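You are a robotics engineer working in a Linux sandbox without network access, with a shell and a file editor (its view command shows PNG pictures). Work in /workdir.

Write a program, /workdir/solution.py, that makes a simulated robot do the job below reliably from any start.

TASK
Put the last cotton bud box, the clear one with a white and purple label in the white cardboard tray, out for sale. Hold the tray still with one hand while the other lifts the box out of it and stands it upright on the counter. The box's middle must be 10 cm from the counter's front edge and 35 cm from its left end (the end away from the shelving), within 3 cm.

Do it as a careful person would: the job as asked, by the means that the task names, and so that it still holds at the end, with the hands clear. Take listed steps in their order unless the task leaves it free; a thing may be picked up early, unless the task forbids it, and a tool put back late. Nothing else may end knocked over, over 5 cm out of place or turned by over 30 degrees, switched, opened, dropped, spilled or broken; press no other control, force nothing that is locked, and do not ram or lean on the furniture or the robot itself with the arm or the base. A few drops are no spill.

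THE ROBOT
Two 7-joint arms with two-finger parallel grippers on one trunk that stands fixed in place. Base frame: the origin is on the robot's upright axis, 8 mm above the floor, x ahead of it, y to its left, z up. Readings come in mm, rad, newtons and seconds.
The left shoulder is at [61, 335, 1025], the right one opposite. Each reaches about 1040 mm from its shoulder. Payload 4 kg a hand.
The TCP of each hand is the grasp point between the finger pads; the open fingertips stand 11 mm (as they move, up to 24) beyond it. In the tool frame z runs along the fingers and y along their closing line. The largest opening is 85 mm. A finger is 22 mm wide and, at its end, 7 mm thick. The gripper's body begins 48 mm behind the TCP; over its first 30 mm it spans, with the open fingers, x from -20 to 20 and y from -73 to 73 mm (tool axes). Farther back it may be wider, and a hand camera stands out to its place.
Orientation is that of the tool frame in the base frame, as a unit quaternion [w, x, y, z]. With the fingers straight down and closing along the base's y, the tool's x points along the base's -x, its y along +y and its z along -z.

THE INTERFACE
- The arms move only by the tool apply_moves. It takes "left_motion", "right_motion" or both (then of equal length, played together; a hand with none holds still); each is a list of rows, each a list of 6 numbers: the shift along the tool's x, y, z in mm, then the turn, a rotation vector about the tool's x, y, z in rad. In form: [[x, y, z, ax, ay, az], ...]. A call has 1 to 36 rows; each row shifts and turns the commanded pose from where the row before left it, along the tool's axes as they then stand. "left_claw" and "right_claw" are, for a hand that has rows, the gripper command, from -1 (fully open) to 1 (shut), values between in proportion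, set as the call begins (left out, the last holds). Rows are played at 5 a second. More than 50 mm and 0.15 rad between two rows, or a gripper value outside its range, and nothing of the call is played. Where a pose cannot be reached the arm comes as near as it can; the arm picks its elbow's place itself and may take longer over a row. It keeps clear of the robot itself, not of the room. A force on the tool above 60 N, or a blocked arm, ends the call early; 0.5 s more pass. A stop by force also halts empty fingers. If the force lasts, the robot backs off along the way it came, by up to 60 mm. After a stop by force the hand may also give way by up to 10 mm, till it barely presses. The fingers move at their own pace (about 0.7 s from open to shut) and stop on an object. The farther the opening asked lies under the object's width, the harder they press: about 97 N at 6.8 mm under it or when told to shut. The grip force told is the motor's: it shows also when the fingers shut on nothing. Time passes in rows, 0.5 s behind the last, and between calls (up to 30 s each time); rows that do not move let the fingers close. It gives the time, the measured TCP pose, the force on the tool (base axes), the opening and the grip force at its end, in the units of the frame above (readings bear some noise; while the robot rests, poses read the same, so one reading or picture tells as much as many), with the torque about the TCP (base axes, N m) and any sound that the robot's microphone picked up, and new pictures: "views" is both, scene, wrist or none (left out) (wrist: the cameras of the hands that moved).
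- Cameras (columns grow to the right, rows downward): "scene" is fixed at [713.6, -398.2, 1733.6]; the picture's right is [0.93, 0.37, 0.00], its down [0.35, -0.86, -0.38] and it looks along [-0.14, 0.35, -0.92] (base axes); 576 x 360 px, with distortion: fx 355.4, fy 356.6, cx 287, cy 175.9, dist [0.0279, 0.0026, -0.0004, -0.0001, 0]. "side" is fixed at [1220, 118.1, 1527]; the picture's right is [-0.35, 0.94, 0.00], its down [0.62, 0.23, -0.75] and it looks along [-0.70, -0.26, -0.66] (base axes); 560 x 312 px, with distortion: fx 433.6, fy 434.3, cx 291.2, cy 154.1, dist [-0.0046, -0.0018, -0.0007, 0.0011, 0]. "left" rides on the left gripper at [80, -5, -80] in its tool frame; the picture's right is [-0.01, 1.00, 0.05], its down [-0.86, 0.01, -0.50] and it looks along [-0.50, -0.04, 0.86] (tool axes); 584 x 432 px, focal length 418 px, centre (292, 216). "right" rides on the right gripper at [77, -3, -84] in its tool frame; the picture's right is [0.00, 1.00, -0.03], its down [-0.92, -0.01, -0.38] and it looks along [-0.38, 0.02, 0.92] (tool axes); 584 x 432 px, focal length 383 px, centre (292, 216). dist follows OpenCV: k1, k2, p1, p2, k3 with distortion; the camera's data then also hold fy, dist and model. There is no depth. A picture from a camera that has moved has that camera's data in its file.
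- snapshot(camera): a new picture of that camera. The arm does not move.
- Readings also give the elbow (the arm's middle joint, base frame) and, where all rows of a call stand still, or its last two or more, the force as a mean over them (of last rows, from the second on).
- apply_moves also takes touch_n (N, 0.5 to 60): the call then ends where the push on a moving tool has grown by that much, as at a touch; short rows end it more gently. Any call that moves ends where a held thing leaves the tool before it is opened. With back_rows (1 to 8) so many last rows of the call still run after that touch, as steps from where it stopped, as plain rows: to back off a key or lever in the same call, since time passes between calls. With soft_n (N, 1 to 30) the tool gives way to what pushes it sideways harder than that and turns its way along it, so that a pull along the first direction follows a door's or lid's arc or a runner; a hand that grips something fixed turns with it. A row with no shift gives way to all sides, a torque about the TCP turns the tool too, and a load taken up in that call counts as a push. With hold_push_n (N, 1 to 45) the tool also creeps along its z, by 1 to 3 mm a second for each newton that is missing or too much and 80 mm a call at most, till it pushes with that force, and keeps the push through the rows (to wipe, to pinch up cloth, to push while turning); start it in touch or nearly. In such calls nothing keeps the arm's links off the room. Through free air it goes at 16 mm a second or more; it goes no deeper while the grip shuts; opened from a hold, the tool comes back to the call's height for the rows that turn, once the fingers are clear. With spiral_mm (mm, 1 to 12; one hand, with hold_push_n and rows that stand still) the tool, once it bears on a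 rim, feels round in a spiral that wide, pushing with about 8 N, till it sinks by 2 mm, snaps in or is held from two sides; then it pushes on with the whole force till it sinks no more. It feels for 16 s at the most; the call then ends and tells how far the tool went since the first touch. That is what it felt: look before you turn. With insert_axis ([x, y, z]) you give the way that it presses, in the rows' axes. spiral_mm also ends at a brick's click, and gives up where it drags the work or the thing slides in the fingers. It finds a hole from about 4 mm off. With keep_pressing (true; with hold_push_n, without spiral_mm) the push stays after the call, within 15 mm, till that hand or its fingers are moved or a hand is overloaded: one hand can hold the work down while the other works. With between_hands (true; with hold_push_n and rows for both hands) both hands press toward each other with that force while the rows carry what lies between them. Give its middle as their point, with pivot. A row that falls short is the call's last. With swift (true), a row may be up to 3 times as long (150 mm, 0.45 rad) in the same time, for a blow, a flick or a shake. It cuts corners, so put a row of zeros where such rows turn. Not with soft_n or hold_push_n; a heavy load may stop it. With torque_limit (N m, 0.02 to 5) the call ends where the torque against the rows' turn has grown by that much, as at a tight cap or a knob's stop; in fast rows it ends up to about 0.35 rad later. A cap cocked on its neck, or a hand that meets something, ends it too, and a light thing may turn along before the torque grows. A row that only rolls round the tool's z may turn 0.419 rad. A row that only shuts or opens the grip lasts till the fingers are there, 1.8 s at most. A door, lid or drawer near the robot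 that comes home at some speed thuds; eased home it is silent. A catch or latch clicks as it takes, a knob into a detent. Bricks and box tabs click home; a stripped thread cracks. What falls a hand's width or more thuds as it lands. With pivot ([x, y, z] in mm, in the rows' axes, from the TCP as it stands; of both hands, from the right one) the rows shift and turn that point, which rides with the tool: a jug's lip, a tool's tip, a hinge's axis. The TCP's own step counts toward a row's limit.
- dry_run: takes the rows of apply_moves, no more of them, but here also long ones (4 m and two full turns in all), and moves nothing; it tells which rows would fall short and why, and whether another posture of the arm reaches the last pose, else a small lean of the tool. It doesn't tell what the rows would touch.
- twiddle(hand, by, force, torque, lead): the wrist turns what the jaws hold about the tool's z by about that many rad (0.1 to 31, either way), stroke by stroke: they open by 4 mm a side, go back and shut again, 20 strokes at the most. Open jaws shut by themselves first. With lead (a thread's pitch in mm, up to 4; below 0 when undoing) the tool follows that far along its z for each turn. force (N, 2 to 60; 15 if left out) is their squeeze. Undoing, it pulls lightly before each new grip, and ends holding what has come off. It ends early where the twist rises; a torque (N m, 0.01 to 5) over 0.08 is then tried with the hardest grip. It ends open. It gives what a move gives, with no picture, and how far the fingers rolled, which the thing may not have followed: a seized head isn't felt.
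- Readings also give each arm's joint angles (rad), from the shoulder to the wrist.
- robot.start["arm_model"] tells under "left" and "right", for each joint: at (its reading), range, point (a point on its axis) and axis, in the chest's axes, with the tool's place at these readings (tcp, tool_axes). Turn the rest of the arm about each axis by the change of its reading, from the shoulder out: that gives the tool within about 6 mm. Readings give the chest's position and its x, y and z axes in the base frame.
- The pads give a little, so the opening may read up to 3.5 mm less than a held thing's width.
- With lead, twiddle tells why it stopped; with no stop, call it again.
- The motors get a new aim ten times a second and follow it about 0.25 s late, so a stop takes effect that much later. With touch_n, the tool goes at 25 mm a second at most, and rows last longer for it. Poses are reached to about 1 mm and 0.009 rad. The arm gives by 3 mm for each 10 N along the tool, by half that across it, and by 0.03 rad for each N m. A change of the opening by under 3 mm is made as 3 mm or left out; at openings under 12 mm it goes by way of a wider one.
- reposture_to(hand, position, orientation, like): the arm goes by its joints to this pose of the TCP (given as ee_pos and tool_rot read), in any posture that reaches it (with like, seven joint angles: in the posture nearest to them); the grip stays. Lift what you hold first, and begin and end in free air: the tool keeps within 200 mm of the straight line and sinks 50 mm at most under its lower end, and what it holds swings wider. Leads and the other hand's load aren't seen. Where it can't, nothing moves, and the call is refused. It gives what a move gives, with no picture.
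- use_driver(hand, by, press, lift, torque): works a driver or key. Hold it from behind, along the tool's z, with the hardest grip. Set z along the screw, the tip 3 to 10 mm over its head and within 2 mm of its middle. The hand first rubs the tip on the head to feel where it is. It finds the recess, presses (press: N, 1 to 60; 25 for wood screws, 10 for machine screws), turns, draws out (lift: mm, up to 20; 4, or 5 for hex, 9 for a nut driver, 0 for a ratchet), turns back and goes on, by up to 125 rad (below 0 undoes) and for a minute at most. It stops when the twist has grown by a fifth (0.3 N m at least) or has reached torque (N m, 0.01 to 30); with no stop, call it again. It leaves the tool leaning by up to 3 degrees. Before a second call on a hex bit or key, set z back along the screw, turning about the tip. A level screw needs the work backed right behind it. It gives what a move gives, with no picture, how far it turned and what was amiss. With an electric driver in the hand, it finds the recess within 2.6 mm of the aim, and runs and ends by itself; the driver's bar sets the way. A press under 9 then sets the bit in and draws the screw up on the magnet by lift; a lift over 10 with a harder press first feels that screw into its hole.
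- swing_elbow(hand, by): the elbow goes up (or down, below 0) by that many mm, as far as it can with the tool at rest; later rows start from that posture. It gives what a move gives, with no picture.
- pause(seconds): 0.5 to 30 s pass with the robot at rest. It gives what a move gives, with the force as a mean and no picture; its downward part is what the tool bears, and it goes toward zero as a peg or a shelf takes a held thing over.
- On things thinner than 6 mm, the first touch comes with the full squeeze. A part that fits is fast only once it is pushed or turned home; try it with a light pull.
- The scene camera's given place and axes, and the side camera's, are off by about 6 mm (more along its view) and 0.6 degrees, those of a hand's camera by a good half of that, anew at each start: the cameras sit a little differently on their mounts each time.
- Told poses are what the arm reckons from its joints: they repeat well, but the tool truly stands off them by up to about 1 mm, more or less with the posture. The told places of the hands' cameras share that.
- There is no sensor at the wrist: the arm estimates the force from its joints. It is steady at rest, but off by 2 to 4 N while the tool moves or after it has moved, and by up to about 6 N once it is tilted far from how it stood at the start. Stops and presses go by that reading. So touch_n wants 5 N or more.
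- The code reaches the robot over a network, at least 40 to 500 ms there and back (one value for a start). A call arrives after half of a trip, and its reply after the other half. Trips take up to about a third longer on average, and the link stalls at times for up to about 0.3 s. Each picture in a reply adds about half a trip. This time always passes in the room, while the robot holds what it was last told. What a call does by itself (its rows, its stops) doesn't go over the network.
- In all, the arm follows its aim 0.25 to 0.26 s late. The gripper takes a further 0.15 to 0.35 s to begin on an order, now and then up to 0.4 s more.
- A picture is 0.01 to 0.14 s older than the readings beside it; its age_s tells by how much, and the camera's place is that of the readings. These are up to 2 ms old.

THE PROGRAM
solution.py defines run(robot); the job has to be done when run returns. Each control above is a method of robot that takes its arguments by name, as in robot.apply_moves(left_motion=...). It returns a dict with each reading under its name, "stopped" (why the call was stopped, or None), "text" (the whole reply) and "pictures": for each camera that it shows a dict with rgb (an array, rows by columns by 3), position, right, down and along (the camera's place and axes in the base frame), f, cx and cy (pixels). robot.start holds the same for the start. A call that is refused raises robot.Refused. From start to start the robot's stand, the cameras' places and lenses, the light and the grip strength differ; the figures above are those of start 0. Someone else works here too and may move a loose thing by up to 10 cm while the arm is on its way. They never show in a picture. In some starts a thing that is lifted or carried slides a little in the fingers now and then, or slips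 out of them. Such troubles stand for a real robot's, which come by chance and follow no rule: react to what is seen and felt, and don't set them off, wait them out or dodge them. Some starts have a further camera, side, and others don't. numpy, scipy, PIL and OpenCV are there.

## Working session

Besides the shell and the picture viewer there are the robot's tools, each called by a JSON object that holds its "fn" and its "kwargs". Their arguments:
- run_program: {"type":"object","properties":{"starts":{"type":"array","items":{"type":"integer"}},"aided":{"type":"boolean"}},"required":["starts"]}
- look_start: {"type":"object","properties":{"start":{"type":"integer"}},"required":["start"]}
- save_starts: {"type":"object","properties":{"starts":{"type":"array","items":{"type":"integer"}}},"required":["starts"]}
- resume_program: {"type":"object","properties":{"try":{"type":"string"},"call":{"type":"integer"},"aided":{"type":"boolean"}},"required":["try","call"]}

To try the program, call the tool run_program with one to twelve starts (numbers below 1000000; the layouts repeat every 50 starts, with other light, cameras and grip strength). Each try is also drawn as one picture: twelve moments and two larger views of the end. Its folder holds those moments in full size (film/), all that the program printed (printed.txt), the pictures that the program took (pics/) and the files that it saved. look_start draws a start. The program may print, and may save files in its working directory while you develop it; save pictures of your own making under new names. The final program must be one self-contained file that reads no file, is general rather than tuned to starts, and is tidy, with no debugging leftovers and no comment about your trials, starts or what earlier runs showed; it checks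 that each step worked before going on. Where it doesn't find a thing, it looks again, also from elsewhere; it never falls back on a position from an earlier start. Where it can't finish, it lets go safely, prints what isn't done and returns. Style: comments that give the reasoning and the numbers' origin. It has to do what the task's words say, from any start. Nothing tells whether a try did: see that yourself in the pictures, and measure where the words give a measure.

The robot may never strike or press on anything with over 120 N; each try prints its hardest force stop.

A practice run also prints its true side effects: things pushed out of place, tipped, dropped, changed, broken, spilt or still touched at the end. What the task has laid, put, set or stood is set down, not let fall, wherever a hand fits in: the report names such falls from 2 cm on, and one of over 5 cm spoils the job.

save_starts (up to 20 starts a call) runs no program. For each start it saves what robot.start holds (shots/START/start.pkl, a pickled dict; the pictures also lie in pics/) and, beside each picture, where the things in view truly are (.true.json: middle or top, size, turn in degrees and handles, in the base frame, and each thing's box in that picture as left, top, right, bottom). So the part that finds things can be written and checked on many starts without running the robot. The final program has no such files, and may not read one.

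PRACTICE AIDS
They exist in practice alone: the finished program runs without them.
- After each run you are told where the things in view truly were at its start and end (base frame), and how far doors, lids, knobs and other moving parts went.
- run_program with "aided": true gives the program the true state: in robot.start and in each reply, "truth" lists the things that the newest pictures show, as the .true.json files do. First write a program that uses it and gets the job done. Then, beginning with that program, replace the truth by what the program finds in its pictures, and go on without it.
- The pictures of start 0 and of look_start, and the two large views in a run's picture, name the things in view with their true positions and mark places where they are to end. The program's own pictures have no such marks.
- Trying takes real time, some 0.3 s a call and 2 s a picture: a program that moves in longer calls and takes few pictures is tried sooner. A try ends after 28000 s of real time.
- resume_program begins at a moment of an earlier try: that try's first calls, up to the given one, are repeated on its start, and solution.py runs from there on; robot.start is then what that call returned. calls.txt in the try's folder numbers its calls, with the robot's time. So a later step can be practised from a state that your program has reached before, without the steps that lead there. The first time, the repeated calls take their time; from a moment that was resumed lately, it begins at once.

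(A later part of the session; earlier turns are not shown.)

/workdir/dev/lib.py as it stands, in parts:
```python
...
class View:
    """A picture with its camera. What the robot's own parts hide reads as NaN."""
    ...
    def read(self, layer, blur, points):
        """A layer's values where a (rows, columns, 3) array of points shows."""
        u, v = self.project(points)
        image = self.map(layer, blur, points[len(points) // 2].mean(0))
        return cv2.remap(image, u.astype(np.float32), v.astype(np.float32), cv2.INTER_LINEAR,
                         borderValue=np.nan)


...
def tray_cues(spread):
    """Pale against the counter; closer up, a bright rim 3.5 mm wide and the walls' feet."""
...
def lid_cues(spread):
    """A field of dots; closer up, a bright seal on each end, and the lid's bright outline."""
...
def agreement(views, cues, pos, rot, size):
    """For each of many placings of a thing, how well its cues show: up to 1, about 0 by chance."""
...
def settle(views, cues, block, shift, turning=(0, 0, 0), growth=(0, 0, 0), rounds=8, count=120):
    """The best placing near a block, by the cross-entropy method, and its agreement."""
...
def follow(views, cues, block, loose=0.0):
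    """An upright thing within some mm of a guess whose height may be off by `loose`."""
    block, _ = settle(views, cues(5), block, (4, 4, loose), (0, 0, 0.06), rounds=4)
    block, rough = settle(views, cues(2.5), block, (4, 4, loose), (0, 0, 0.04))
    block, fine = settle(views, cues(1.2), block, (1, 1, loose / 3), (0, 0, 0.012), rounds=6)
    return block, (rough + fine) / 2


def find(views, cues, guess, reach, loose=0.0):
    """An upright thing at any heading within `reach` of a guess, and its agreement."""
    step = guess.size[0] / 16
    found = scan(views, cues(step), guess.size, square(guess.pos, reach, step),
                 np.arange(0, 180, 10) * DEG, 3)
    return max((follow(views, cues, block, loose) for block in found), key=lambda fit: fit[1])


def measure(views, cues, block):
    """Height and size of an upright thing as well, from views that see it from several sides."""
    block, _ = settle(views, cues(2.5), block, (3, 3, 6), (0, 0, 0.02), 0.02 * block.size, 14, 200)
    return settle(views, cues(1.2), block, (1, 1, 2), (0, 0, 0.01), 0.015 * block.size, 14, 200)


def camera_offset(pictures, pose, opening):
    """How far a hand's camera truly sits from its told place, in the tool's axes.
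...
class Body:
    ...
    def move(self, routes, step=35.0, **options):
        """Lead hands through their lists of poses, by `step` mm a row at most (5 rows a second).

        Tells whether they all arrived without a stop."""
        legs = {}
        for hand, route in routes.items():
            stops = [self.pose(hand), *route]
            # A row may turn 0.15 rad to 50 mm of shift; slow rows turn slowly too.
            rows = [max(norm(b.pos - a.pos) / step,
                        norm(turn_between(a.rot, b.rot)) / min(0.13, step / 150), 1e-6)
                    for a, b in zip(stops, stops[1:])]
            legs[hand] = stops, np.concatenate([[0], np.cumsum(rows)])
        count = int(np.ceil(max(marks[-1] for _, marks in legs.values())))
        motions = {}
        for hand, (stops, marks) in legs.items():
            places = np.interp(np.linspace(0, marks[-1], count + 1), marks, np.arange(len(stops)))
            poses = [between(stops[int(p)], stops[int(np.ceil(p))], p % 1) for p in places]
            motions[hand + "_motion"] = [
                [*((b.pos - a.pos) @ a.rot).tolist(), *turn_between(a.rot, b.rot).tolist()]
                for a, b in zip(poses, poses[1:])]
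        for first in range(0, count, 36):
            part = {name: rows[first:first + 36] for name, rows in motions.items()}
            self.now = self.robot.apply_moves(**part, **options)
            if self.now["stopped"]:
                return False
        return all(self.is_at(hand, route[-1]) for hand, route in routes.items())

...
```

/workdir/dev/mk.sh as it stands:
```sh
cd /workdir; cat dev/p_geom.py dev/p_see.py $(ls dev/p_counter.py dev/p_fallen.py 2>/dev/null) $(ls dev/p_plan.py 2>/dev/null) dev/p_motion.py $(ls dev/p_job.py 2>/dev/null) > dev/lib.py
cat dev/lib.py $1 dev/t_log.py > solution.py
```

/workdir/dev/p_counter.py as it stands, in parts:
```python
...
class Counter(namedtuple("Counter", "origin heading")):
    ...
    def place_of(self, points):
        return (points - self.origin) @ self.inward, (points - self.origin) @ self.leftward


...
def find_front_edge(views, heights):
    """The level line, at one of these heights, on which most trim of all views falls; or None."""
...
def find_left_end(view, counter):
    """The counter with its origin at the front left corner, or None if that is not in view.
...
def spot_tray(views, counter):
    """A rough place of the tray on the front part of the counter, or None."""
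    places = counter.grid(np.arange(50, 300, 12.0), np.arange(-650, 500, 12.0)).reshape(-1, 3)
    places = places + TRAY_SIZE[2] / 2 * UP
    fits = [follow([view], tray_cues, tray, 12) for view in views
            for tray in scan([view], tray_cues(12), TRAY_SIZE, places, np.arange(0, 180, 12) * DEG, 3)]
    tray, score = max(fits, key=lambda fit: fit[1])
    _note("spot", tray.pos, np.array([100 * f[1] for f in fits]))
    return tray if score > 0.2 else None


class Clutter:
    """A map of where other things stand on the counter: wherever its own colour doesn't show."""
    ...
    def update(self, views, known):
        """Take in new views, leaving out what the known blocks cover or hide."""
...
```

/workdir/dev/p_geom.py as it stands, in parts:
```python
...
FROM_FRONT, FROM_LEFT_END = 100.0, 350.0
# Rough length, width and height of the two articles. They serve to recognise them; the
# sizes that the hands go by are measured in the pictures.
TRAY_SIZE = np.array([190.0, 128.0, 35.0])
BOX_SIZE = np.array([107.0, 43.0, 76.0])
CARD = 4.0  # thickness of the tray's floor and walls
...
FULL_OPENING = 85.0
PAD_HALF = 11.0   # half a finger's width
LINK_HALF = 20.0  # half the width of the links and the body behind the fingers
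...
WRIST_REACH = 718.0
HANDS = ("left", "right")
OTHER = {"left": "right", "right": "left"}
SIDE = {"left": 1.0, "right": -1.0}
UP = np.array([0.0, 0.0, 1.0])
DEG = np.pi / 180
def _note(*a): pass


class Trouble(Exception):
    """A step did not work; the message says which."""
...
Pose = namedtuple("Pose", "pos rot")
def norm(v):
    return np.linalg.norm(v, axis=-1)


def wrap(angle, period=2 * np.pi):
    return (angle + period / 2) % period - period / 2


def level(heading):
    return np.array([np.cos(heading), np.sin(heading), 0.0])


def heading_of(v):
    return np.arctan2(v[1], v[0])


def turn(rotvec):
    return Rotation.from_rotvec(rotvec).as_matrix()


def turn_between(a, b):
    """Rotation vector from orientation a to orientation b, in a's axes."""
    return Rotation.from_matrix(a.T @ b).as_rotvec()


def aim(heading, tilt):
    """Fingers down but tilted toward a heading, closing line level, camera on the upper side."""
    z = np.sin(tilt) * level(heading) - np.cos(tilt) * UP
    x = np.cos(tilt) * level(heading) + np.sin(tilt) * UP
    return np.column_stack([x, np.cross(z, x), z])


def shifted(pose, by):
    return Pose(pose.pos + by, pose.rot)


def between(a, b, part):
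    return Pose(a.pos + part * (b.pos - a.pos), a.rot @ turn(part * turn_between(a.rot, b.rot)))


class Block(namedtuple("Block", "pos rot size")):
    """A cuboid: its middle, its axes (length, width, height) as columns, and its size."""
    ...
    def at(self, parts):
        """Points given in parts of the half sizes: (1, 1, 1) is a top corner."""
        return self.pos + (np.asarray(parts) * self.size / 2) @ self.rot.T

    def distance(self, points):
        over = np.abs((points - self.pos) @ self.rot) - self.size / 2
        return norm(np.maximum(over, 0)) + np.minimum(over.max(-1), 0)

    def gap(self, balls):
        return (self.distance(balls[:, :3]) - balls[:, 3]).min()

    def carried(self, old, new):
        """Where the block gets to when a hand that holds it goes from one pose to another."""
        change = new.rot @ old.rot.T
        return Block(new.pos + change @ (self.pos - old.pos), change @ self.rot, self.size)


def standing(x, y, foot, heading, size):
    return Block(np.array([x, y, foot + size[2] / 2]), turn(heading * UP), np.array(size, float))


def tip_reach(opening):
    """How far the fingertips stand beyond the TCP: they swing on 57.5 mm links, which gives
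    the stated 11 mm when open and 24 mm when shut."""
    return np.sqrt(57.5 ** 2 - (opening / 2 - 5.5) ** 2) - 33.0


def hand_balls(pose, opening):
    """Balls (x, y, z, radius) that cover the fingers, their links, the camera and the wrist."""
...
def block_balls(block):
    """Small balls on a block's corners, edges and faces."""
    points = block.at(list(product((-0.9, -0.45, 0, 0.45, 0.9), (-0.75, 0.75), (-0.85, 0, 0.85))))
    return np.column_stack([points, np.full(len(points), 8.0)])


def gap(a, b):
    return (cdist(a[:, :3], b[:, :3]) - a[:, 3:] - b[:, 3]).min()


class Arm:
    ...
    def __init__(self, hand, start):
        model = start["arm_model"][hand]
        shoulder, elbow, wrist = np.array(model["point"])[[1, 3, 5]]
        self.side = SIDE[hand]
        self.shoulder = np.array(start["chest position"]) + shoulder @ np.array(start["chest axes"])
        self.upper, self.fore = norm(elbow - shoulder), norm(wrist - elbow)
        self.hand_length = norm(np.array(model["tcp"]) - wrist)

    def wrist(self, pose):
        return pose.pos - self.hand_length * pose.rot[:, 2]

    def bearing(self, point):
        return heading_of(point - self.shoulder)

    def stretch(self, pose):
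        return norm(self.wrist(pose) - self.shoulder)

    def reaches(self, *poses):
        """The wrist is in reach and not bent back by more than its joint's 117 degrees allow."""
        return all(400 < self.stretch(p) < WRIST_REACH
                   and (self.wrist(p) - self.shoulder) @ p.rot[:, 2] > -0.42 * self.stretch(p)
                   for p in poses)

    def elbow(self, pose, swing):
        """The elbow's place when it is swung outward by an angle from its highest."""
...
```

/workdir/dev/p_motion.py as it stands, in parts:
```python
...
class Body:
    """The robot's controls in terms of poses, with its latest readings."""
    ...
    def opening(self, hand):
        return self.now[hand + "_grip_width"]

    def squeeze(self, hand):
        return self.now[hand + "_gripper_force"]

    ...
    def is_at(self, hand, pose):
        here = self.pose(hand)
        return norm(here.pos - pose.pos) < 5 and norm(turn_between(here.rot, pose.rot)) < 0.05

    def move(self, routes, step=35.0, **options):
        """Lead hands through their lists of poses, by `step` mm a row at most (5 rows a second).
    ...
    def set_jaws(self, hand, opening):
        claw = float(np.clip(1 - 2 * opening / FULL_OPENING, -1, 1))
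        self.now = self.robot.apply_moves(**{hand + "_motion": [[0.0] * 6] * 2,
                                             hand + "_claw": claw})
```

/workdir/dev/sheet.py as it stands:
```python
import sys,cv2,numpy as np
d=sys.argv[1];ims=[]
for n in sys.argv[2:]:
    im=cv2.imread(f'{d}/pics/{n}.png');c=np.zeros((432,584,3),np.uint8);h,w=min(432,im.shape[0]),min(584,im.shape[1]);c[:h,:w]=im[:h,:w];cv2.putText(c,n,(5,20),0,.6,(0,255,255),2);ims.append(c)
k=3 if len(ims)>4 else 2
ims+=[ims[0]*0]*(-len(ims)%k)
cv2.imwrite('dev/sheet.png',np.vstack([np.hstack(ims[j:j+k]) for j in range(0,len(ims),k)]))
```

```bash
cd /workdir; sed -i 's/return tray if score > 0.2 else None/return tray.pos if score > 0.35 else None/' dev/p_counter.py
cat > dev/p_plan.py <<'E'

# ------------------------------------------------------------------------------ planning

STRADDLE = 28.0   # opening that passes the tray's wall with 12 mm to spare on each side
OVER_RIM = 11.0   # the box is carried no higher than needed, so a slip is a short fall
OVER_TOP = 15.0   # its foot over the bare counter
HOVER = 50.0      # a hand that much above its grasp is clear of the box

Grasp = namedtuple("Grasp", "cost pose skew")
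Plan = namedtuple("Plan", "cost lifter grasp hold")


def facing_out(arm, pose):
    """The camera's side points away from the shoulder, so the wrist's roll has room both ways."""
    return abs(wrap(heading_of(pose.rot[:, 0]) - arm.bearing(pose.pos))) < 115 * DEG


def walls_of(tray):
    walls = []
    for axis, side in product((0, 1), (-1, 1)):
        size = tray.size.copy()
        size[axis] = CARD
        walls.append(Block(tray.pos + side * tray.rot[:, axis] * (tray.size[axis] - CARD) / 2,
                           tray.rot, size))
    return walls


def box_grasps(arm, box):
    """Reachable grasps across the box's narrow side, over its middle, the best first.

    The tray stands at the end of both arms' reach, so the hand tilts along the box. If that
    is not enough it is skewed against the box, which then has to be turned to it."""
    grasps = []
    for flip, skew, tilt in product((0, 180), (0, -3, 3, -7, 7, -12, 12, -18, 18, -25, 25),
                                    (15, 22, 30, 37, 45, 52)):
        # The links close in 23 mm behind the TCP; they must stay above the lid.
        depth = 23 * np.cos(tilt * DEG) - LINK_HALF * np.sin(tilt * DEG)
        pose = Pose(box.at(UP) - depth * box.rot[:, 2], box.rot @ aim((flip + skew) * DEG, tilt * DEG))
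        if pose.rot[2, 2] < -0.4 and facing_out(arm, pose) and arm.reaches(pose, shifted(pose, 40 * UP)):
            grasps.append(Grasp(3 * abs(skew) + 0.5 * abs(tilt - 22), pose, skew * DEG))
    return sorted(grasps, key=lambda grasp: grasp.cost)


def tray_holds(arm, tray, box):
    """Reachable pinches on a wall of the tray that keep clear of the box, as (cost, pose)."""
    holds = []
    for wall, way, tilt, extra in product(walls_of(tray), (-1, 1), np.array([25, 35, 45, 55]) * DEG,
                                          (0, 25, 50)):
        axis = wall.size.argmax()
        along = way * wall.rot[:, axis]
        # The pads' lowest corner goes 20 mm down the wall, and the hand far enough along it
        # for its links to pass 6 mm over the wall behind.
        rise = tip_reach(0) * np.cos(tilt) + PAD_HALF * np.sin(tilt) - 20
        ahead = (6 - rise + LINK_HALF / np.sin(tilt)) * np.tan(tilt) + CARD + extra
        pose = Pose(wall.at(UP) + rise * UP + (ahead - wall.size[axis] / 2) * along,
                    aim(heading_of(along), tilt))
        if facing_out(arm, pose) and arm.reaches(pose, shifted(pose, HOVER * UP)):
            room = min(box.gap(hand_balls(shifted(pose, z * UP), STRADDLE)) for z in (0, 20, 40))
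            if room > 3:
                holds.append((2 * max(0, 12 - room) + 0.05 * extra + 5 * abs(tilt - 45 * DEG), pose))
    return holds


def detour(arm, start, end, price, free_heading=False):
    """The cheapest way between two poses, as (cost, poses), or None.

    It is found by dynamic programming over stations along the straight line. At each the
    hand may stand off the line, in 20 mm steps, and be turned about the vertical, in 10
    degree steps. `price(pose, is_last)` is infinite where the hand may not be."""
    aside = np.cross(end.pos - start.pos, UP)
    aside = aside / norm(aside) if norm(aside) > 1 else level(0)
    parts = [0, 0, *np.linspace(0, 1, 2 + int(norm(end.pos - start.pos) / 45))[1:], 1]
    ways = {(0, 0): (0.0, [])}
    for station, part in enumerate(parts, 1):
        last = station == len(parts)
        middle = between(start, end, part)
        arrivals = {}
        for ((off, twist), (cost, poses)), i, j in product(ways.items(), range(-2, 3), range(-2, 3)):
            node, total = (off + i, twist + j), cost + 0.15 * i * i + 0.1 * j * j
            allowed = abs(node[0]) <= 7 and abs(node[1]) <= 12
            if last:
                allowed = node[0] == 0 and (free_heading or node[1] == 0)
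            if allowed and total < arrivals.get(node, (np.inf,))[0]:
                arrivals[node] = total, poses
        ways = {}
        for (off, twist), (cost, poses) in arrivals.items():
            pose = Pose(middle.pos + 20 * off * aside, turn(10 * DEG * twist * UP) @ middle.rot)
            if arm.reaches(pose, spare=6) and facing_out(arm, pose):
                cost += price(pose, last) + 0.05 * abs(off)
                if np.isfinite(cost):
                    ways[off, twist] = cost, poses + [pose]
    return min(ways.values(), key=lambda way: way[0], default=None)


def crowding(room, least, enough):
    """A cost that rises as the room falls from `enough`, and is infinite below `least`."""
    return np.inf if room < least else max(0, enough - room) ** 2 / 100


def levelled(pose, box, point, foot):
    """The pose that holds the box upright, with its middle over a point and its foot at a height."""
    upright = standing(*point[:2], foot, box.heading, box.size)
    change = upright.rot @ box.rot.T
    return Pose(upright.pos + change @ (pose.pos - box.pos), change @ pose.rot)


def near_tray(box, tray):
    """Seen from above, the box is over the tray or within 12 mm of it."""
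    balls = block_balls(box)
    balls[:, 2] = tray.pos[2]
    return tray.gap(balls) < 12


def carry_route(arm, grasp, box, goal, tray, clutter, other_arm):
    """The way of the hand from a grasp on the box to over the goal, as (cost, poses), or None."""
    high, low = tray.top + OVER_RIM, goal[2] + OVER_TOP

    def lowered(pose):
        return shifted(pose, (low - high) * UP)

    def price(pose, last):
        over_tray = near_tray(box.carried(grasp, pose), tray)
        if last:
            pose = shifted(pose, (goal[2] - high - 4) * UP)
        elif not over_tray:
            pose = lowered(pose)
        load = block_balls(box.carried(grasp, pose))
        room = gap(np.vstack([arm.balls(pose, box.size[1]), load]), other_arm)
        # The box stays over the counter all the way, and off the other things on it.
        return (crowding(room, 6, 40) + (np.inf if last and over_tray else 0)
                + crowding(clutter.counter.place_of(load[:, :3])[0].min(), -np.inf, 35)
                + 6 * crowding(clutter.distance(load[:, :3]).min(), -np.inf, 28))

    found = detour(arm, levelled(grasp, box, box.pos, high), levelled(grasp, box, goal, high),
                   price, free_heading=True)
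    if not found:
        return None
    poses = [levelled(grasp, box, box.pos, high), *found[1]]
    over = [i for i, pose in enumerate(poses) if near_tray(box.carried(grasp, pose), tray)]
    clear = over[-1] + 2 if over else 0
    return found[0], poses[:clear] + [lowered(pose) for pose in poses[min(clear, len(poses) - 1):]]


def choose_plan(arms, tray, box, goal, clutter):
    """Which hand lifts and how both grip, or None.

    The holding hand should be able to stay until the box stands. Failing that it holds while
    the box comes out; a box that is out already may be moved without it."""
    in_tray = near_tray(box, tray)
    pairs, best = [], Plan(np.inf, None, None, None)
    for lifter in HANDS:
        arm, other = arms[lifter], arms[OTHER[lifter]]
        grasps = box_grasps(arm, box)[:12]
        if grasps and not in_tray and grasps[0].cost + 100 < best.cost:
            best = Plan(grasps[0].cost + 100, lifter, grasps[0], None)
        for cost, hold in tray_holds(other, tray, box):
            holding = other.balls(hold, STRADDLE, other.elbow(hold, 80 * DEG))
            for grasp in grasps:
                room = min(gap(arm.balls(shifted(grasp.pose, z * UP), FULL_OPENING), holding)
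                           for z in (-15, 0, HOVER))
                total = grasp.cost + cost + 2 * crowding(room, 4, 35)
                pairs.append((Plan(total, lifter, grasp, hold), holding))
    for plan, holding in sorted(pairs, key=lambda pair: pair[0].cost)[:24]:
        if plan.cost + 5 >= best.cost:
            break
        route = carry_route(arms[plan.lifter], plan.grasp.pose, box, goal, tray, clutter, holding)
        cost = plan.cost + (min(route[0], 200) if route else 200)
        if cost < best.cost:
            best = plan._replace(cost=cost)
    return best if best.lifter else None

E
python3 - <<'E'
s=open('/workdir/dev/p_geom.py').read()
s=s.replace("def reaches(self, *poses):","def reaches(self, *poses, spare=0):").replace("self.stretch(p) < WRIST_REACH\n","self.stretch(p) < WRIST_REACH + spare\n")
open('/workdir/dev/p_geom.py','w').write(s)
E
cat >> dev/p_motion.py <<'E'
    def travel(self, hand, target, things=()):
        """Take an empty hand to a pose, round the other arm and the given blocks if need be."""
        arm, start, other = self.arms[hand], self.pose(hand), self.balls(OTHER[hand])

        def room(pose):
            balls = arm.balls(pose, self.opening(hand))
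            return min([gap(balls, other)] + [thing.gap(balls) for thing in things])

        least = min(12, room(start) - 2, room(target) - 2)
        route = [target]
        if any(room(between(start, target, part)) < least for part in np.linspace(0, 1, 15)):
            found = detour(arm, start, target, lambda pose, _: crowding(room(pose), least, 40))
            if not found:
                return False
            route = found[1]
        return self.move({hand: route})

    def reposture(self, hand, pose):
        """Go to a pose with the elbow up and out and the wrist's joints in mid range."""
        x, y, z, w = Rotation.from_matrix(pose.rot).as_quat().tolist()
        try:
            self.now = self.robot.reposture_to(hand=hand, position=pose.pos.tolist(),
                                               orientation=[w, x, y, z],
                                               like=[-0.2, 0.6, -0.5, 1.5, 0.0, 0.7, 0.2])
        except self.robot.Refused:
            return False
        return self.is_at(hand, pose)

    def lower_elbow(self, hand):
        """Lay the arm flat, so that the other can pass over it."""
        by = self.arms[hand].elbow(self.pose(hand), 80 * DEG)[2] - self.now[hand + "_elbow"][2]
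        if by < -25:
            try:
                self.now = self.robot.swing_elbow(hand=hand, by=float(by))
            except self.robot.Refused:
                pass  # ways are planned round the elbow as it is read

E
cat > dev/p_job.py <<'E'

# ------------------------------------------------------------------------------- the job

def alike(a, b, within):
    """Two sightings of a thing agree: its ends are in the same places."""
    twist = abs(wrap(a.heading - b.heading, np.pi))
    return norm(a.pos - b.pos) + twist * a.size[0] / 2 < within


class Job:
    def __init__(self, robot):
        self.robot = robot
        self.body = Body(robot)
        self.offsets = {hand: np.zeros(3) for hand in HANDS}
        self.cameras = {}
        for hand in HANDS:
            picture, pose = robot.start["pictures"][hand], self.body.pose(hand)
            # Things are centred a little above the picture's middle, away from the fingers.
            ray = np.array(picture["along"]) - 0.1 * np.array(picture["down"])
            self.cameras[hand] = (picture["position"] - pose.pos) @ pose.rot, ray @ pose.rot
        self.counter = self.clutter = self.tray = self.box = None
        self.holder = None  # the hand that has the tray's wall between its fingers

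    @property
    def goal(self):
        return self.counter.at(FROM_FRONT, -FROM_LEFT_END)

    @property
    def things(self):
        return [thing for thing in (self.tray, self.box) if thing is not None]

    # Looking.

    def shoot(self, camera):
        picture = self.robot.snapshot(camera=camera)["pictures"][camera]
        pose = self.body.pose(camera) if camera in HANDS else None
        return camera, picture, pose, np.vstack([self.body.balls(hand) for hand in HANDS])

    def develop(self, shot):
        camera, picture, pose, hiding = shot
        return View(picture, hiding, pose.rot @ self.offsets[camera] if pose else 0.0)

    def look(self, *cameras):
        return [self.develop(self.shoot(camera)) for camera in cameras]

    def look_pose(self, hand, target, distance, swerve=0.0, tilt=28):
        """A pose that aims a hand's camera at a point, as steeply as the reach allows."""
        arm, (eye, ray) = self.body.arms[hand], self.cameras[hand]
        for extra, tilt in product((0, 50, 100, 150, 200), range(tilt, 68, 4)):
            rot = aim(arm.bearing(target) + swerve, tilt * DEG)
            pose = Pose(target - rot @ (eye + (distance + extra) * ray), rot)
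            if arm.stretch(pose) < WRIST_REACH:
                break
        return pose

    def rest_pose(self, hand):
        """In front of the shoulder, short of the counter and well above it."""
        return Pose(np.array([540, 330 * SIDE[hand], self.counter.height + 240]), aim(0, 28 * DEG))

    def unfold(self, hand):
        """Turn the camera to the far side, where it looks down on what a tilted hand reaches for."""
        rest = self.rest_pose(hand)
        if not self.body.reposture(hand, rest):
            halfway = Pose(rest.pos, aim(-SIDE[hand] * 90 * DEG, 0))
            if not self.body.move({hand: [halfway, rest]}) and not self.body.reposture(hand, rest):
                raise Trouble(f"the {hand} arm does not get to its working posture")

    def survey_counter(self):
        """The front edge from the first pictures, then the left end from above it."""
        heights = np.arange(650, 960, 5.0)
        fixed = [name for name in self.robot.start["pictures"] if name not in HANDS]
        self.counter = (find_front_edge([View(p) for p in self.robot.start["pictures"].values()], heights)
                        or find_front_edge(self.look(*fixed, *HANDS), heights))
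        if not self.counter:
            raise Trouble("the counter's front edge was not found")
        for hand in HANDS:
            self.unfold(hand)
        for left in (430, 580, 280, 500, 730, 130):
            self.body.travel("left", self.look_pose("left", self.counter.at(90, left), 340))
            shot = self.shoot("left")
            if find_left_end(self.develop(shot), self.counter):
                return shot
        raise Trouble("the counter's left end was not found")

    def survey_tray(self):
        """Look down on the tray with the right hand; if it is not there, search along the edge."""
        fixed = [name for name in self.robot.start["pictures"] if name not in HANDS]
        for left in (None, None, -150, -350, 50, -550):
            place = (spot_tray(self.look(*fixed), self.counter) if left is None
                     else self.counter.at(130, left))
            if place is None:
                continue
            guess = standing(*place[:2], self.counter.height, 0, TRAY_SIZE)
            self.body.travel("right", self.look_pose("right", guess.pos, 310))
            shot = self.shoot("right")
            tray, score = find([self.develop(shot)], tray_cues, guess, 130, 12)
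            _note("first tray", tray.pos, 100 * score)
            if score > 0.4:
                self.tray = tray
                return shot
        raise Trouble("the tray was not found")

    def look_from_both_sides(self, target):
        """Both hands' pictures of a place, from far enough apart to give its height."""
        poses = {hand: self.look_pose(hand, target, 290, -SIDE[hand] * swerve, 48)
                 for hand, swerve in (("left", 0.3), ("right", 0.6))}
        for hand in sorted(HANDS, key=lambda hand: norm(self.body.pose(hand).pos - target)):
            self.body.travel(hand, poses[hand], self.things)
        return [self.shoot(hand) for hand in HANDS]

    def survey(self):
        """Measure the counter's corner, the tray and the box."""
        end_shot = self.survey_counter()
        for _ in range(3):
            shots = [self.survey_tray(), *self.look_from_both_sides(self.tray.pos)]
            for hand in HANDS:
                own = [shot[1] for shot in (end_shot, *shots) if shot[0] == hand]
                self.offsets[hand] = camera_offset([self.robot.start["pictures"][hand], *own],
                                                   self.body.pose(hand), self.body.opening(hand))
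            views = [self.develop(shot) for shot in shots]
            self.tray, _ = measure(views, tray_cues, self.tray)
            # A tray that was moved between the pictures does not fit them all.
            fit = min(agreement([view], tray_cues(2.5), *(f[None] for f in self.tray))[0] for view in views)
            _note("tray", self.tray.pos, self.tray.size, 100 * fit)
            if fit > 0.3:
                break
        else:
            raise Trouble("the pictures of the tray do not agree")
        end_view = self.develop(end_shot)
        edge = find_front_edge([end_view, *views], [self.tray.foot])
        self.counter = edge and find_left_end(end_view, edge)
        if not self.counter:
            raise Trouble("the counter's corner was not found")
        _note("corner", self.counter.origin, self.counter.heading / DEG, "goal", self.goal)
        size = BOX_SIZE * self.tray.size[0] / TRAY_SIZE[0]
        box, score = find(views, lid_cues, standing(*self.tray.pos[:2], self.tray.foot + CARD, 0, size), 60, 4)
        self.box, fine = measure(views, lid_cues, box)
        height = self.box.top - self.tray.foot - CARD
        self.box = standing(*self.box.pos[:2], self.box.top - height, self.box.heading, [*self.box.size[:2], height])
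        _note("box", self.box.pos, self.box.size, 100 * score, 100 * fine)
        self.clutter = Clutter(self.counter)
        self.clutter.update([end_view, *views, *self.look("scene")], self.things)

    def sight_box(self, views, reach):
        """Update the place of the box if the views show it upright near where it was."""
        box, score = follow(views, lid_cues, self.box, 1.5)
        if score < 0.3:
            box, score = max((box, score), find(views, lid_cues, self.box, reach, 2), key=lambda fit: fit[1])
        _note("sight box", box.pos, box.heading / DEG, 100 * score)
        if score > 0.22:
            self.box = box
        return score > 0.22

    def sight_tray(self, views, reach):
        tray, score = follow(views, tray_cues, self.tray)
        if score < 0.35:
            tray, score = max((tray, score), find(views, tray_cues, self.tray, reach), key=lambda fit: fit[1])
        _note("sight tray", tray.pos, tray.heading / DEG, 100 * score)
        if score > 0.25:
            self.tray = tray
        return score > 0.25

    def unmoved(self):
        """Look again with both hands: are the tray and the box still where they were?"""
        before, views = self.things, self.look(*HANDS)
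        return (self.sight_tray(views, 130) and self.sight_box(views, 130)
                and all(alike(a, b, 6) for a, b in zip(before, self.things)))

    def find_again(self):
        """With both hands free, find the tray and the box anew."""
        views = [self.develop(shot) for shot in self.look_from_both_sides(self.tray.pos)]
        if not self.sight_tray(views, 150):
            raise Trouble("the tray was lost from sight")
        if norm(self.box.pos - self.tray.pos) > 90:
            views = [self.develop(shot) for shot in self.look_from_both_sides(self.box.pos)]
        if not self.sight_box(views, 170):
            raise Trouble("the box was lost from sight")
        self.clutter.update(views + self.look("scene"), self.things)

    # Holding the tray.

    def take_hold(self, plan):
        """Bring both hands over their places and pinch the tray's wall."""
        body, holder = self.body, OTHER[plan.lifter]
        if plan.hold is None:
            body.travel(holder, self.rest_pose(holder), self.things)
            return body.travel(plan.lifter, shifted(plan.grasp.pose, HOVER * UP), self.things)
        # The goal lies to the left, so a right hand with the box has to pass over the left arm.
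        crossing = holder == "left"
        if crossing:
            body.lower_elbow(holder)
        body.set_jaws(holder, STRADDLE)
        if not body.travel(holder, shifted(plan.hold, (HOVER + 15) * UP), self.things):
            return False
        if crossing:
            body.lower_elbow(holder)
        if not body.travel(plan.lifter, shifted(plan.grasp.pose, HOVER * UP), self.things):
            return False
        planned = self.tray
        if not self.unmoved():
            return False
        self.holder = holder
        if not body.move({holder: [shifted(plan.hold, self.tray.pos - planned.pos)]}, 5, touch_n=8):
            return False
        if not self.unmoved():
            return False
        # Asked for 1.5 mm, empty jaws come to rest without force, and card stops them short.
        body.set_jaws(holder, 1.5)
        return 2 < body.opening(holder) < 8 and body.squeeze(holder) > 10

    def let_go_of_tray(self):
        if self.holder:
            hand, self.holder = self.holder, None
            self.body.set_jaws(hand, STRADDLE)
            pose = self.body.pose(hand)
            # Up just off the wall and then back, since the other arm may be overhead.
            back = 30 * UP - 90 * level(heading_of(pose.rot[:, 2]))
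            self.body.move({hand: [shifted(pose, 28 * UP), shifted(pose, back)]}, 14)

    def stand_back(self):
        """Let go of the tray and raise both hands clear of everything."""
        self.let_go_of_tray()
        body, clear = self.body, self.counter.height + 150
        for hand in sorted(HANDS, key=lambda hand: -body.arms[hand].wrist(body.pose(hand))[2]):
            pose = body.pose(hand)
            rise = clear - pose.pos[2]
            if rise > 0:
                inward = level(body.arms[hand].bearing(pose.pos))
                body.move({hand: [shifted(pose, rise * (UP - 0.3 * inward))]}, 25)
        waiting = [hand for hand in HANDS if not body.travel(hand, self.rest_pose(hand), self.things)]
        for hand in waiting:
            body.travel(hand, self.rest_pose(hand), self.things)
        for hand in HANDS:
            if body.opening(hand) < FULL_OPENING - 3:
                body.set_jaws(hand, FULL_OPENING)

    # Moving the box.

    def has_box(self, hand):
        return self.body.squeeze(hand) > 8 and abs(self.body.opening(hand) - self.box.size[1]) < 4

    def release(self, hand):
        """Open the jaws and rise off the box."""
        self.body.set_jaws(hand, FULL_OPENING)
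        pose = self.body.pose(hand)
        rise = max(self.counter.height + CARD + self.box.size[2] + HOVER - pose.pos[2], 0)
        inward = level(self.body.arms[hand].bearing(pose.pos))
        self.body.move({hand: [shifted(pose, rise * (UP - 0.1 * inward))]}, 17)

    def grip(self, hand, grasp):
        """Go down round the box and close on it. Tells whether the pads lie flat on its sides."""
        body = self.body
        if not body.move({hand: [shifted(grasp.pose, 35 * UP), grasp.pose]}, 5, touch_n=8):
            self.release(hand)
            return False
        # 5.5 mm under the width is about two thirds of the full squeeze.
        body.set_jaws(hand, self.box.size[1] - 5.5)
        if self.has_box(hand) and body.opening(hand) < self.box.size[1] + 2.5:
            return True
        if grasp.skew and body.squeeze(hand) > 8:
            # The box is wedged askew: turn it where it stands, to be gripped squarely next.
            swivel = turn((grasp.skew + np.sign(grasp.skew) * 8 * DEG) * UP)
            body.move({hand: [Pose(grasp.pose.pos, swivel @ grasp.pose.rot)]}, 10)
            self.box = self.box.carried(grasp.pose, body.pose(hand))
        self.release(hand)
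        return False

    def box_in_hand(self, hand):
        """See how the box sits in the fingers: it can only have slid and pitched between them."""
        views, box = self.look(hand), self.box
        for spread, loose in ((2.5, 4.0), (1.2, 1.5)):
            box, score = settle(views, lid_cues(spread), box, (loose, 0.7, loose),
                                (0.01, 0.025 * loose, 0.015), rounds=12, count=160)
        _note("in hand", box.pos, box.lean / DEG, 100 * score)
        if score > 0.15:
            self.box = box

    def carry(self, hand, route, step, **options):
        """Move with the box. Tells whether the hand arrived and still has it."""
        start = self.body.pose(hand)
        arrived = self.body.move({hand: route}, step, **options)
        self.box = self.box.carried(start, self.body.pose(hand))
        return arrived and self.has_box(hand)

    def route_to_goal(self, hand, grasp):
        found = carry_route(self.body.arms[hand], grasp, self.box, self.goal, self.tray,
                            self.clutter, self.body.balls(OTHER[hand]))
        _note("route", found and found[0])
        return found[1] if found and found[0] < 200 else None

    def set_down(self, hand):
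        """Lower the box slowly until what is under it bears it. Tells whether it was felt to land."""
        for _ in range(3):
            # The aim is 8 mm low: 2 mm for the arm's give and the rest for the heights' error.
            drop = self.box.foot - self.counter.height + 8
            self.carry(hand, [shifted(self.body.pose(hand), -drop * UP)], 2, touch_n=6)
            if not self.has_box(hand):
                return False
            if self.box.foot < self.counter.height + CARD + 2:
                return True
            self.box_in_hand(hand)
            if self.box.foot < self.counter.height + CARD + 2:
                return True
        return False

    def move_box(self, hand, grasp):
        """From over the box: grip, lift out, carry and set down. Tells whether all that went through."""
        body, planned = self.body, self.box
        route = self.route_to_goal(hand, grasp.pose)
        if not self.grip(hand, grasp):
            return False
        self.box = self.box._replace(rot=turn(grasp.skew * self.box.rot[:, 2]) @ self.box.rot)
        foot = planned.carried(grasp.pose, route[0]).foot if route else self.tray.top + OVER_RIM
        going = self.carry(hand, [levelled(body.pose(hand), self.box, self.box.pos, foot)], 10)
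        if going:
            self.box_in_hand(hand)
            if self.box.foot < foot - 4:
                going = self.carry(hand, [levelled(body.pose(hand), self.box, self.box.pos, foot)], 10)
                route = going and self.route_to_goal(hand, body.pose(hand))
        if going and not (route and self.carry(hand, route[1:], 20)) and self.has_box(hand):
            # There is no way past the holding arm. The box is out, so that arm can leave.
            self.let_go_of_tray()
            body.travel(OTHER[hand], self.rest_pose(OTHER[hand]), self.things)
            route = self.has_box(hand) and self.route_to_goal(hand, body.pose(hand))
            going = route and self.carry(hand, route, 20)
        if going and self.has_box(hand):
            self.box_in_hand(hand)
            if self.box.lean > 2.5 * DEG or norm((self.box.pos - self.goal)[:2]) > 5:
                self.carry(hand, [levelled(body.pose(hand), self.box, self.goal, self.goal[2] + 10)], 10)
        landed = self.has_box(hand) and self.set_down(hand)
        self.release(hand)
        foot = self.counter.height + CARD * (self.tray.distance(self.box.pos * (1, 1, 0) + self.tray.pos * UP) < 0)
        self.box = standing(*self.box.pos[:2], foot, self.box.heading, self.box.size)
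        return landed

    def next_grasp(self, hand):
        """The best grasp that is clear of the other arm, and like the hand's present pose."""
        arm, here, other = self.body.arms[hand], self.body.pose(hand), self.body.balls(OTHER[hand])

        def cost(grasp):
            room = min(gap(arm.balls(shifted(grasp.pose, z * UP), FULL_OPENING), other) for z in (0, HOVER))
            return grasp.cost + crowding(room, 4, 20) + 40 * norm(turn_between(here.rot, grasp.pose.rot))

        best = min(box_grasps(arm, self.box), key=cost, default=None)
        return best if best and cost(best) < 110 else None

    def in_place(self):
        """The box is within half the allowed 30 mm of the goal."""
        return norm((self.box.pos - self.goal)[:2]) < 15

    def work(self, hand):
        """With the tray held, go on until the box has been set down in its place or a new plan is needed.

        A box that slipped is picked up and set down again, even if it fell near the goal."""
        landed = False
        for _ in range(6):
            if not self.sight_box(self.look(hand), 90):
                return False
            if landed and self.in_place():
                return True
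            grasp = self.next_grasp(hand)
            if not grasp or (not self.holder and near_tray(self.box, self.tray)):
                return False
            above = shifted(grasp.pose, HOVER * UP)
            here = self.body.pose(hand)
            if norm(here.pos - above.pos) > 25 or norm(turn_between(here.rot, above.rot)) > 0.3:
                if not (self.body.travel(hand, above, self.things) and self.sight_box(self.look(hand), 90)):
                    return False
                grasp = self.next_grasp(hand) or grasp
            _note("grasp", hand, grasp.cost, grasp.skew / DEG, np.arccos(-grasp.pose.rot[2, 2]) / DEG)
            landed = self.move_box(hand, grasp)
        return False

    def do(self):
        self.survey()
        for _ in range(8):
            plan = choose_plan(self.body.arms, self.tray, self.box, self.goal, self.clutter)
            if not plan:
                raise Trouble("the hands cannot reach the box and the tray together")
            _note("plan", plan.lifter, plan.cost, plan.grasp.skew / DEG)
            placed = self.take_hold(plan) and self.work(plan.lifter)
            self.stand_back()
            if placed:
                depth, left = self.counter.place_of(self.box.pos)
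                print(f"The box stands {depth:.0f} mm from the front edge and {-left:.0f} mm from the left end.")
                return
            self.find_again()
        raise Trouble("the box could not be brought to its place")


def run(robot):
    job = Job(robot)
    try:
        job.do()
    except (Trouble, robot.Refused) as why:
        print(f"Not done: the box does not stand in its place, because {why}.")
E
sh dev/mk.sh; cat > dev/rep.py <<'E'
import sys,glob,pickle,numpy as np,re
for d in sorted(glob.glob(f'runs/{sys.argv[1]}*')):
    try: r=pickle.load(open(d+'/rec.pkl','rb'))
    except Exception: print(d,'no rec');continue
    TH={}
    for n,k,q in r:
        if not isinstance(q,str):
            for t in q.get('truth') or []: TH[t['name']]=t
    L=open(d+'/log.txt').read();e=''
    if 'stocking counter' in TH:
        c=TH['stocking counter'];b=TH['cotton bud box'];a=np.radians(c['yaw']);u=np.array([np.cos(a),np.sin(a)]);v=np.array([-u[1],u[0]])
        rel=np.array(b['centre'][:2])-c['top'][:2];e=f"true {rel@v+c['size'][1]/2:.0f},{rel@u+c['size'][0]/2:.0f} tilt {b['tilt']}"
    print(d[5:],e,'|',' '.join(re.findall(r'> plan (.*)',L)),'| routes',' '.join(re.findall(r'> route (.*)',L)),'| grasps',L.count('> grasp'),'slips',L.count('left the tool'),'short',L.count('out of reach'),'ref',L.count('REFUSED'),'|',open(d+'/printed.txt').read().strip()[-110:].replace('The box stands ','').replace('mm from the front edge and','').replace('mm from the left end.',''))
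E
```

```text
(no output)
```

{"fn": "run_program", "kwargs": {"starts": [2,12,10], "aided": true}}

```text
start 2: the program ran to its end; ended at 35 s after 14 calls; force stops 0; side effects: none; picture: runs/008_start2/film.png
truly, at the start (base frame, mm): display tray middle [733.0, -238.0, 837.0], turned -14.0 degrees; cotton bud box middle [733.0, -238.0, 862.0], turned -104.0 degrees; stocking counter top [972.0, -293.0, 819.0], turned -95.0 degrees
truly, at the end (base frame, mm): display tray middle [733.0, -238.0, 837.0], turned -14.0 degrees; cotton bud box middle [733.0, -238.0, 862.0], turned -104.0 degrees; stocking counter top [972.0, -293.0, 819.0], turned -95.0 degrees; labeller hundreds dial middle [924.0, 40.0, 868.0], turned to 30.0 degrees (shut 0.0, open 270.0); counter scale tare button middle [935.0, 134.0, 839.0], slid to -0.0 (shut 0.0, open 2.0); labeller tens dial middle [942.0, 3.0, 868.0], turned to 60.0 degrees (shut 0.0, open 270.0); face cream carton middle [947.0, 349.0, 876.0], turned -85.0 degrees; labeller units dial middle [960.0, -33.0, 868.0], turned to 0.0 degrees (shut 0.0, open 270.0); price labeller middle [977.0, -47.0, 840.0], turned -64.0 degrees
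truly, parts that move: counter scale tare button slides from 0 (shut) to 2 (open) mm: -0 at the start, -0 to -0 on the way, -0 at the end; labeller hundreds dial turns from 0 (shut) to 270 (open) degrees: 30 at the start, 30 to 30 on the way, 30 at the end; labeller tens dial turns from 0 (shut) to 270 (open) degrees: 60 at the start, 60 to 60 on the way, 60 at the end; labeller units dial turns from 0 (shut) to 270 (open) degrees: 0 at the start, 0 to 0 on the way, 0 at the end
Not done: the box does not stand in its place, because the counter's left end was not found.

start 12: the program ran to its end; ended at 84 s after 41 calls; force stops 0; side effects: none; picture: runs/008_start12/film.png
truly, at the start (base frame, mm): display tray middle [797.0, -91.0, 809.0], turned 19.0 degrees; cotton bud box middle [797.0, -91.0, 834.0], turned -71.0 degrees; stocking counter top [1044.0, -97.0, 792.0], turned -83.0 degrees
truly, at the end (base frame, mm): display tray middle [796.0, -90.0, 809.0], turned 19.0 degrees; cotton bud box middle [736.0, 209.0, 830.0], turned -61.0 degrees; stocking counter top [1044.0, -97.0, 792.0], turned -83.0 degrees; face cream carton middle [895.0, 510.0, 847.0], turned -73.0 degrees; counter scale tare button middle [924.0, 303.0, 812.0], slid to -0.0 (shut 0.0, open 2.0)
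truly, parts that move: counter scale tare button slides from 0 (shut) to 2 (open) mm: -0 at the start, -0 to -0 on the way, -0 at the end; labeller hundreds dial turns from 0 (shut) to 270 (open) degrees: 30 at the start, 30 to 30 on the way, 30 at the end; labeller trigger turns from 0 (shut) to 15 (open) degrees: -0 at the start, -0 to -0 on the way, -0 at the end; labels drawer slides from 0 (shut) to 383 (open) mm: 0 at the start, 0 to 0 on the way, 0 at the end; labeller units dial turns from 0 (shut) to 270 (open) degrees: 0 at the start, 0 to 0 on the way, 0 at the end; labeller tens dial turns from 0 (shut) to 270 (open) degrees: 60 at the start, 60 to 60 on the way, 60 at the end; print button slides from 0 (shut) to 3 (open) mm: -0 at the start, -0 to -0 on the way, -0 at the end; testers drawer slides from 0 (shut) to 383 (open) mm: 71.9 at the start, 71.9 to 71.9 on the way, 71.9 at the end
The box stands 101 mm from the front edge and 352 mm from the left end.

start 10: the program ran to its end; ended at 111 s after 50 calls; force stops 0; side effects: none; picture: runs/008_start10/film.png
truly, at the start (base frame, mm): display tray middle [766.0, -142.0, 839.0], turned 18.0 degrees; cotton bud box middle [777.0, -145.0, 864.0], turned -89.0 degrees; stocking counter top [1026.0, -168.0, 821.0], turned -89.0 degrees
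truly, at the end (base frame, mm): display tray middle [766.0, -141.0, 839.0], turned 18.0 degrees; cotton bud box middle [750.0, 175.0, 860.0], turned -136.0 degrees; stocking counter top [1026.0, -168.0, 821.0], turned -89.0 degrees
truly, parts that move: counter scale tare button slides from 0 (shut) to 2 (open) mm: -0 at the start, -0 to -0 on the way, -0 at the end; labeller hundreds dial turns from 0 (shut) to 270 (open) degrees: 30 at the start, 30 to 30 on the way, 30 at the end; labeller trigger turns from 0 (shut) to 15 (open) degrees: -0 at the start, -0 to -0 on the way, -0 at the end; labels drawer slides from 0 (shut) to 386 (open) mm: 0 at the start, 0 to 0 on the way, 0 at the end; labeller units dial turns from 0 (shut) to 270 (open) degrees: 0 at the start, 0 to 0 on the way, 0 at the end; labeller tens dial turns from 0 (shut) to 270 (open) degrees: 60 at the start, 60 to 60 on the way, 60 at the end; testers drawer slides from 0 (shut) to 386 (open) mm: 0 at the start, 0 to 0 on the way, 0 at the end
The box stands 102 mm from the front edge and 349 mm from the left end.
```

```bash
cd /workdir; python3 dev/rep.py 008; grep -E ">|REF" runs/008_start2/log.txt | head; grep -v snapshot runs/008_start10/log.txt | sed 's/apply_moves//; s/; the commanded.*got//; s/position.*like//' | cut -c1-170; python3 dev/sheet.py runs/008_start2 004_left; cp dev/sheet.png /tmp/a.png; python3 dev/sheet.py runs/008_start10 004_left; python3 -c "
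import cv2,numpy as np
cv2.imwrite('dev/sheet.png',np.hstack([cv2.imread('/tmp/a.png')[:,:584],cv2.imread('dev/sheet.png')[:,:584]]))"
```

```text
008_start10 true 101,340 tilt 0 | right 41.2 -7.0 | routes 5.0 7.2 | grasps 2 slips 0 short 0 ref 0 | 102  349 
008_start12 true 100,340 tilt 0 | left 22.9 0.0 | routes 1.7 | grasps 1 slips 0 short 0 ref 0 | 101  352 
008_start2 true 130,656 tilt 0 |  | routes  | grasps 0 slips 0 short 0 ref 0 | Not done: the box does not stand in its place, because the counter's left end was not found.
   > end 229.7 231.7 215.7 3.9
   > end 153.8 155.8 169.8 3.2
   > end 244.9 246.9 232.9 15.7
   > end 88.9 90.9 90.9 2.8
0 t=0.0 start  ## tray ([766.0, -142.0, 839.0], 18.0, 0) ##  box ([777.0, -145.0, 864.0], -89.0, 0)
1 t=8.6 reposture_to hand=left =[-0.2, 0.6, -0.5, 1.5, 0.0, 0.7, 0.2] | l [540.1, 330.2, 1055.4] F[-0.7, -0.9, -1.9] w85.0 g0.1
2 t=16.9 reposture_to hand=right =[-0.2, 0.6, -0.5, 1.5, 0.0, 0.7, 0.2] | r [540.1, -329.5, 1055.4] F[0.9, -2.8, -1.3] w85.0 g0.0
3 t=18.7  left_motion=5 | l [677.3, 415.7, 1048.8] F[-2.3, -1.0, -1.7] w85.0 g0.2
   > end 514.1 570.1 526.1 70.3
   > spot [ 768.3 -130.2  861.3] [64.6 28.5 16.5 35.9 22.2 18.6]
7 t=24.2  right_motion=8 | r [723.4, -143.4, 1036.6] F[1.6, -1.4, -3.2] w85.0 g0.0
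   > first tray [ 767.6 -142.1  840.5] 68.4
9 t=27.8  right_motion=6 | r [698.5, -221.4, 996.7] F[-1.2, -1.6, -1.7] w85.0 g0.1
10 t=31.5  left_motion=14 | l [687.5, -57.3, 995.4] F[-0.2, -1.3, -2.2] w85.0 g0.0
   > offset [-2.3  0.9  3. ] 44.8
   > offset [ 1.  -1.7 -2.8] 36.5
   > tray [ 766.2 -140.8  838.7] [192.9 130.2  34.8] 43.9
   > end 517.1 575.1 523.1 70.7
   > corner [642.7 523.  821.3] 0.8 goal [747.6 174.4 821.3]
   > box [ 776.8 -144.5  863.9] [109.1  44.4  77.2] 47.9 41.6
   > plan right 41.2 -7.0
14 t=39.1 swing_elbow hand=left by=-148.65 | l [687.3, -57.4, 994.8] F[-1.8, -0.4, -0.7] w85.0 g0.1
15 t=41.4  left_motion=2 left_claw=0.34 | l [687.2, -57.4, 995.0] F[-1.8, -0.2, -0.6] w28.3 g0.0
16 t=44.4  left_motion=10 | l [716.3, -57.5, 924.6] F[-2.0, 0.2, 0.5] w28.3 g0.0
17 t=46.0 swing_elbow hand=left by=-47.63 | l [716.4, -57.2, 924.0] F[-2.5, -0.9, -0.5] w28.3 g0.1
18 t=48.3  right_motion=5 | r [776.4, -144.0, 945.5] F[2.0, -2.4, -1.7] w85.0 g0.0
   > sight tray [ 765.  -140.7  838.7] 108.1 42.7
   > sight box [ 776.6 -144.4  861.2] 91.2 48.4
21 t=53.3  left_motion=14 touch_n=8 | l [715.2, -57.4, 858.4] F[-1.5, -1.7, -1.8] w28.3 g0.1
   > sight tray [ 765.5 -141.1  838.7] 108.6 40.1
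   > sight box [ 776.6 -144.4  862. ] 91.0 46.7
24 t=56.5  left_motion=2 left_claw=0.96 | l [715.3, -57.6, 859.3] F[-1.4, -1.2, -1.5] w3.1 g21.7 ## tray ([767.0, -141.0, 839.0], 18.0, 0)
   > sight box [ 776.6 -143.7  862.7] 91.1 57.5
   > grasp right 28.5 -7.0 37.0
   > route 5.0
26 t=60.4  right_motion=11 touch_n=8 | r [776.8, -144.3, 894.7] F[1.6, -3.4, -1.6] w85.0 g0.1
27 t=62.6  right_motion=2 right_claw=0.09 | r [776.9, -143.8, 895.0] F[-0.2, -2.3, -1.9] w47.6 g26.3 ##  box ([778.0, -145.0, 864.0], -90.0, 0)
28 t=64.3  right_motion=4 | r [776.5, -144.4, 894.9] F[-0.9, -1.8, -0.9] w47.6 g26.1 ##  box ([777.0, -146.0, 864.0], -105.0, 0)
29 t=66.2  right_motion=2 right_claw=-1.0 | r [776.7, -143.4, 894.8] F[-0.1, -1.8, -2.2] w85.0 g0.1 ##  box ([777.0, -145.0, 864.0], -105.0, 0)
30 t=68.6  right_motion=4 | r [771.1, -145.7, 952.8] F[0.1, -1.8, -0.8] w85.0 g0.0
   > sight box [ 776.8 -144.5  863.9] 74.9 57.1
   > grasp right 4.0 0.0 29.8
   > route 7.2
32 t=72.8  right_motion=13 touch_n=8 | r [776.3, -144.7, 891.7] F[1.2, -1.0, -0.9] w85.0 g0.0
33 t=75.1  right_motion=2 right_claw=0.09 | r [776.4, -144.7, 892.2] F[1.3, -1.0, -0.7] w43.8 g17.7 ##  box ([776.0, -145.0, 864.0], -105.0, 0)
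34 t=77.0  right_motion=5 | r [776.0, -144.0, 933.5] F[1.6, -2.0, -1.6] w43.8 g17.5 ##  box ([776.0, -144.0, 906.0], -105.0, 0)
   > in hand [ 775.9 -144.5  906.3] 0.6 42.2
36 t=83.4  right_motion=22 | r [749.1, 174.5, 906.9] F[0.9, -1.6, 0.4] w44.1 g15.6 ## tray ([766.0, -141.0, 840.0], 18.0, 0) ##  box ([751.0, 175.0, 860.0], -135.0, 0)
   > in hand [745.7 171.7 870.1] 10.4 29.8
38 t=85.6  right_motion=3 | r [747.2, 171.5, 909.5] F[1.0, -1.7, 2.1] w43.8 g14.9 ##  box ([752.0, 176.0, 864.0], -136.0, 4)
39 t=87.9  right_motion=11 touch_n=6 | r [747.2, 172.4, 904.4] F[0.4, -0.5, -1.1] w43.8 g14.8 !! stopped in row 7 (right hand): the force on the tool changed by as much a
   > in hand [749.6 175.3 862.2] 0.3 32.5
41 t=90.4  right_motion=2 right_claw=-1.0 | r [747.0, 171.9, 904.1] F[2.2, -0.3, -2.0] w85.0 g0.1 ##  box ([750.0, 175.0, 860.0], -136.0, 0)
42 t=92.0  right_motion=3 | r [742.2, 168.9, 952.2] F[-0.2, -3.2, -2.0] w85.0 g0.0
   > sight box [749.8 175.4 859.8] 44.4 49.0
44 t=94.3  left_motion=2 left_claw=0.34 | l [715.2, -57.6, 859.3] F[-1.9, -0.2, -1.4] w28.0 g0.1 ## tray ([766.0, -141.0, 839.0], 18.0, 0)
45 t=97.0  left_motion=9 | l [629.8, -85.0, 888.7] F[-1.9, 0.8, -2.6] w28.0 g0.0
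46 t=98.2  right_motion=1 | r [737.8, 165.7, 971.9] F[1.3, -1.8, -0.7] w85.0 g0.0
47 t=99.9  left_motion=4 | l [610.2, -70.1, 972.0] F[-0.8, 1.2, -3.0] w28.0 g0.0
48 t=104.6  left_motion=17 | l [538.9, 330.4, 1061.1] F[0.2, -0.6, -1.2] w28.0 g0.0
49 t=108.7  right_motion=16 | r [542.7, -330.8, 1063.5] F[-0.2, 1.7, -0.8] w85.0 g0.2
50 t=110.7  left_motion=2 left_claw=-1.0 | l [538.7, 329.7, 1061.2] F[-1.1, -1.6, -1.0] w84.7 g0.1[ WARN:0@0.008] global loadsave.cpp:275 findDecoder imread_('runs/008_start2/pics/004_left.png'): can't open/read file: check file path/integrity
Traceback (most recent call last):
  File "/workdir/dev/sheet.py", line 4, in <module>
    im=cv2.imread(f'{d}/pics/{n}.png');c=np.zeros((432,584,3),np.uint8);h,w=min(432,im.shape[0]),min(584,im.shape[1]);c[:h,:w]=im[:h,:w];cv2.putText(c,n,(5,20),0,.6,(0,255,255),2);ims.append(c)
                                                                                    ^^^^^^^^
AttributeError: 'NoneType' object has no attribute 'shape'
[ WARN:0@0.007] global loadsave.cpp:275 findDecoder imread_('runs/008_start10/pics/004_left.png'): can't open/read file: check file path/integrity
Traceback (most recent call last):
  File "/workdir/dev/sheet.py", line 4, in <module>
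    im=cv2.imread(f'{d}/pics/{n}.png');c=np.zeros((432,584,3),np.uint8);h,w=min(432,im.shape[0]),min(584,im.shape[1]);c[:h,:w]=im[:h,:w];cv2.putText(c,n,(5,20),0,.6,(0,255,255),2);ims.append(c)
                                                                                    ^^^^^^^^
AttributeError: 'NoneType' object has no attribute 'shape'
```

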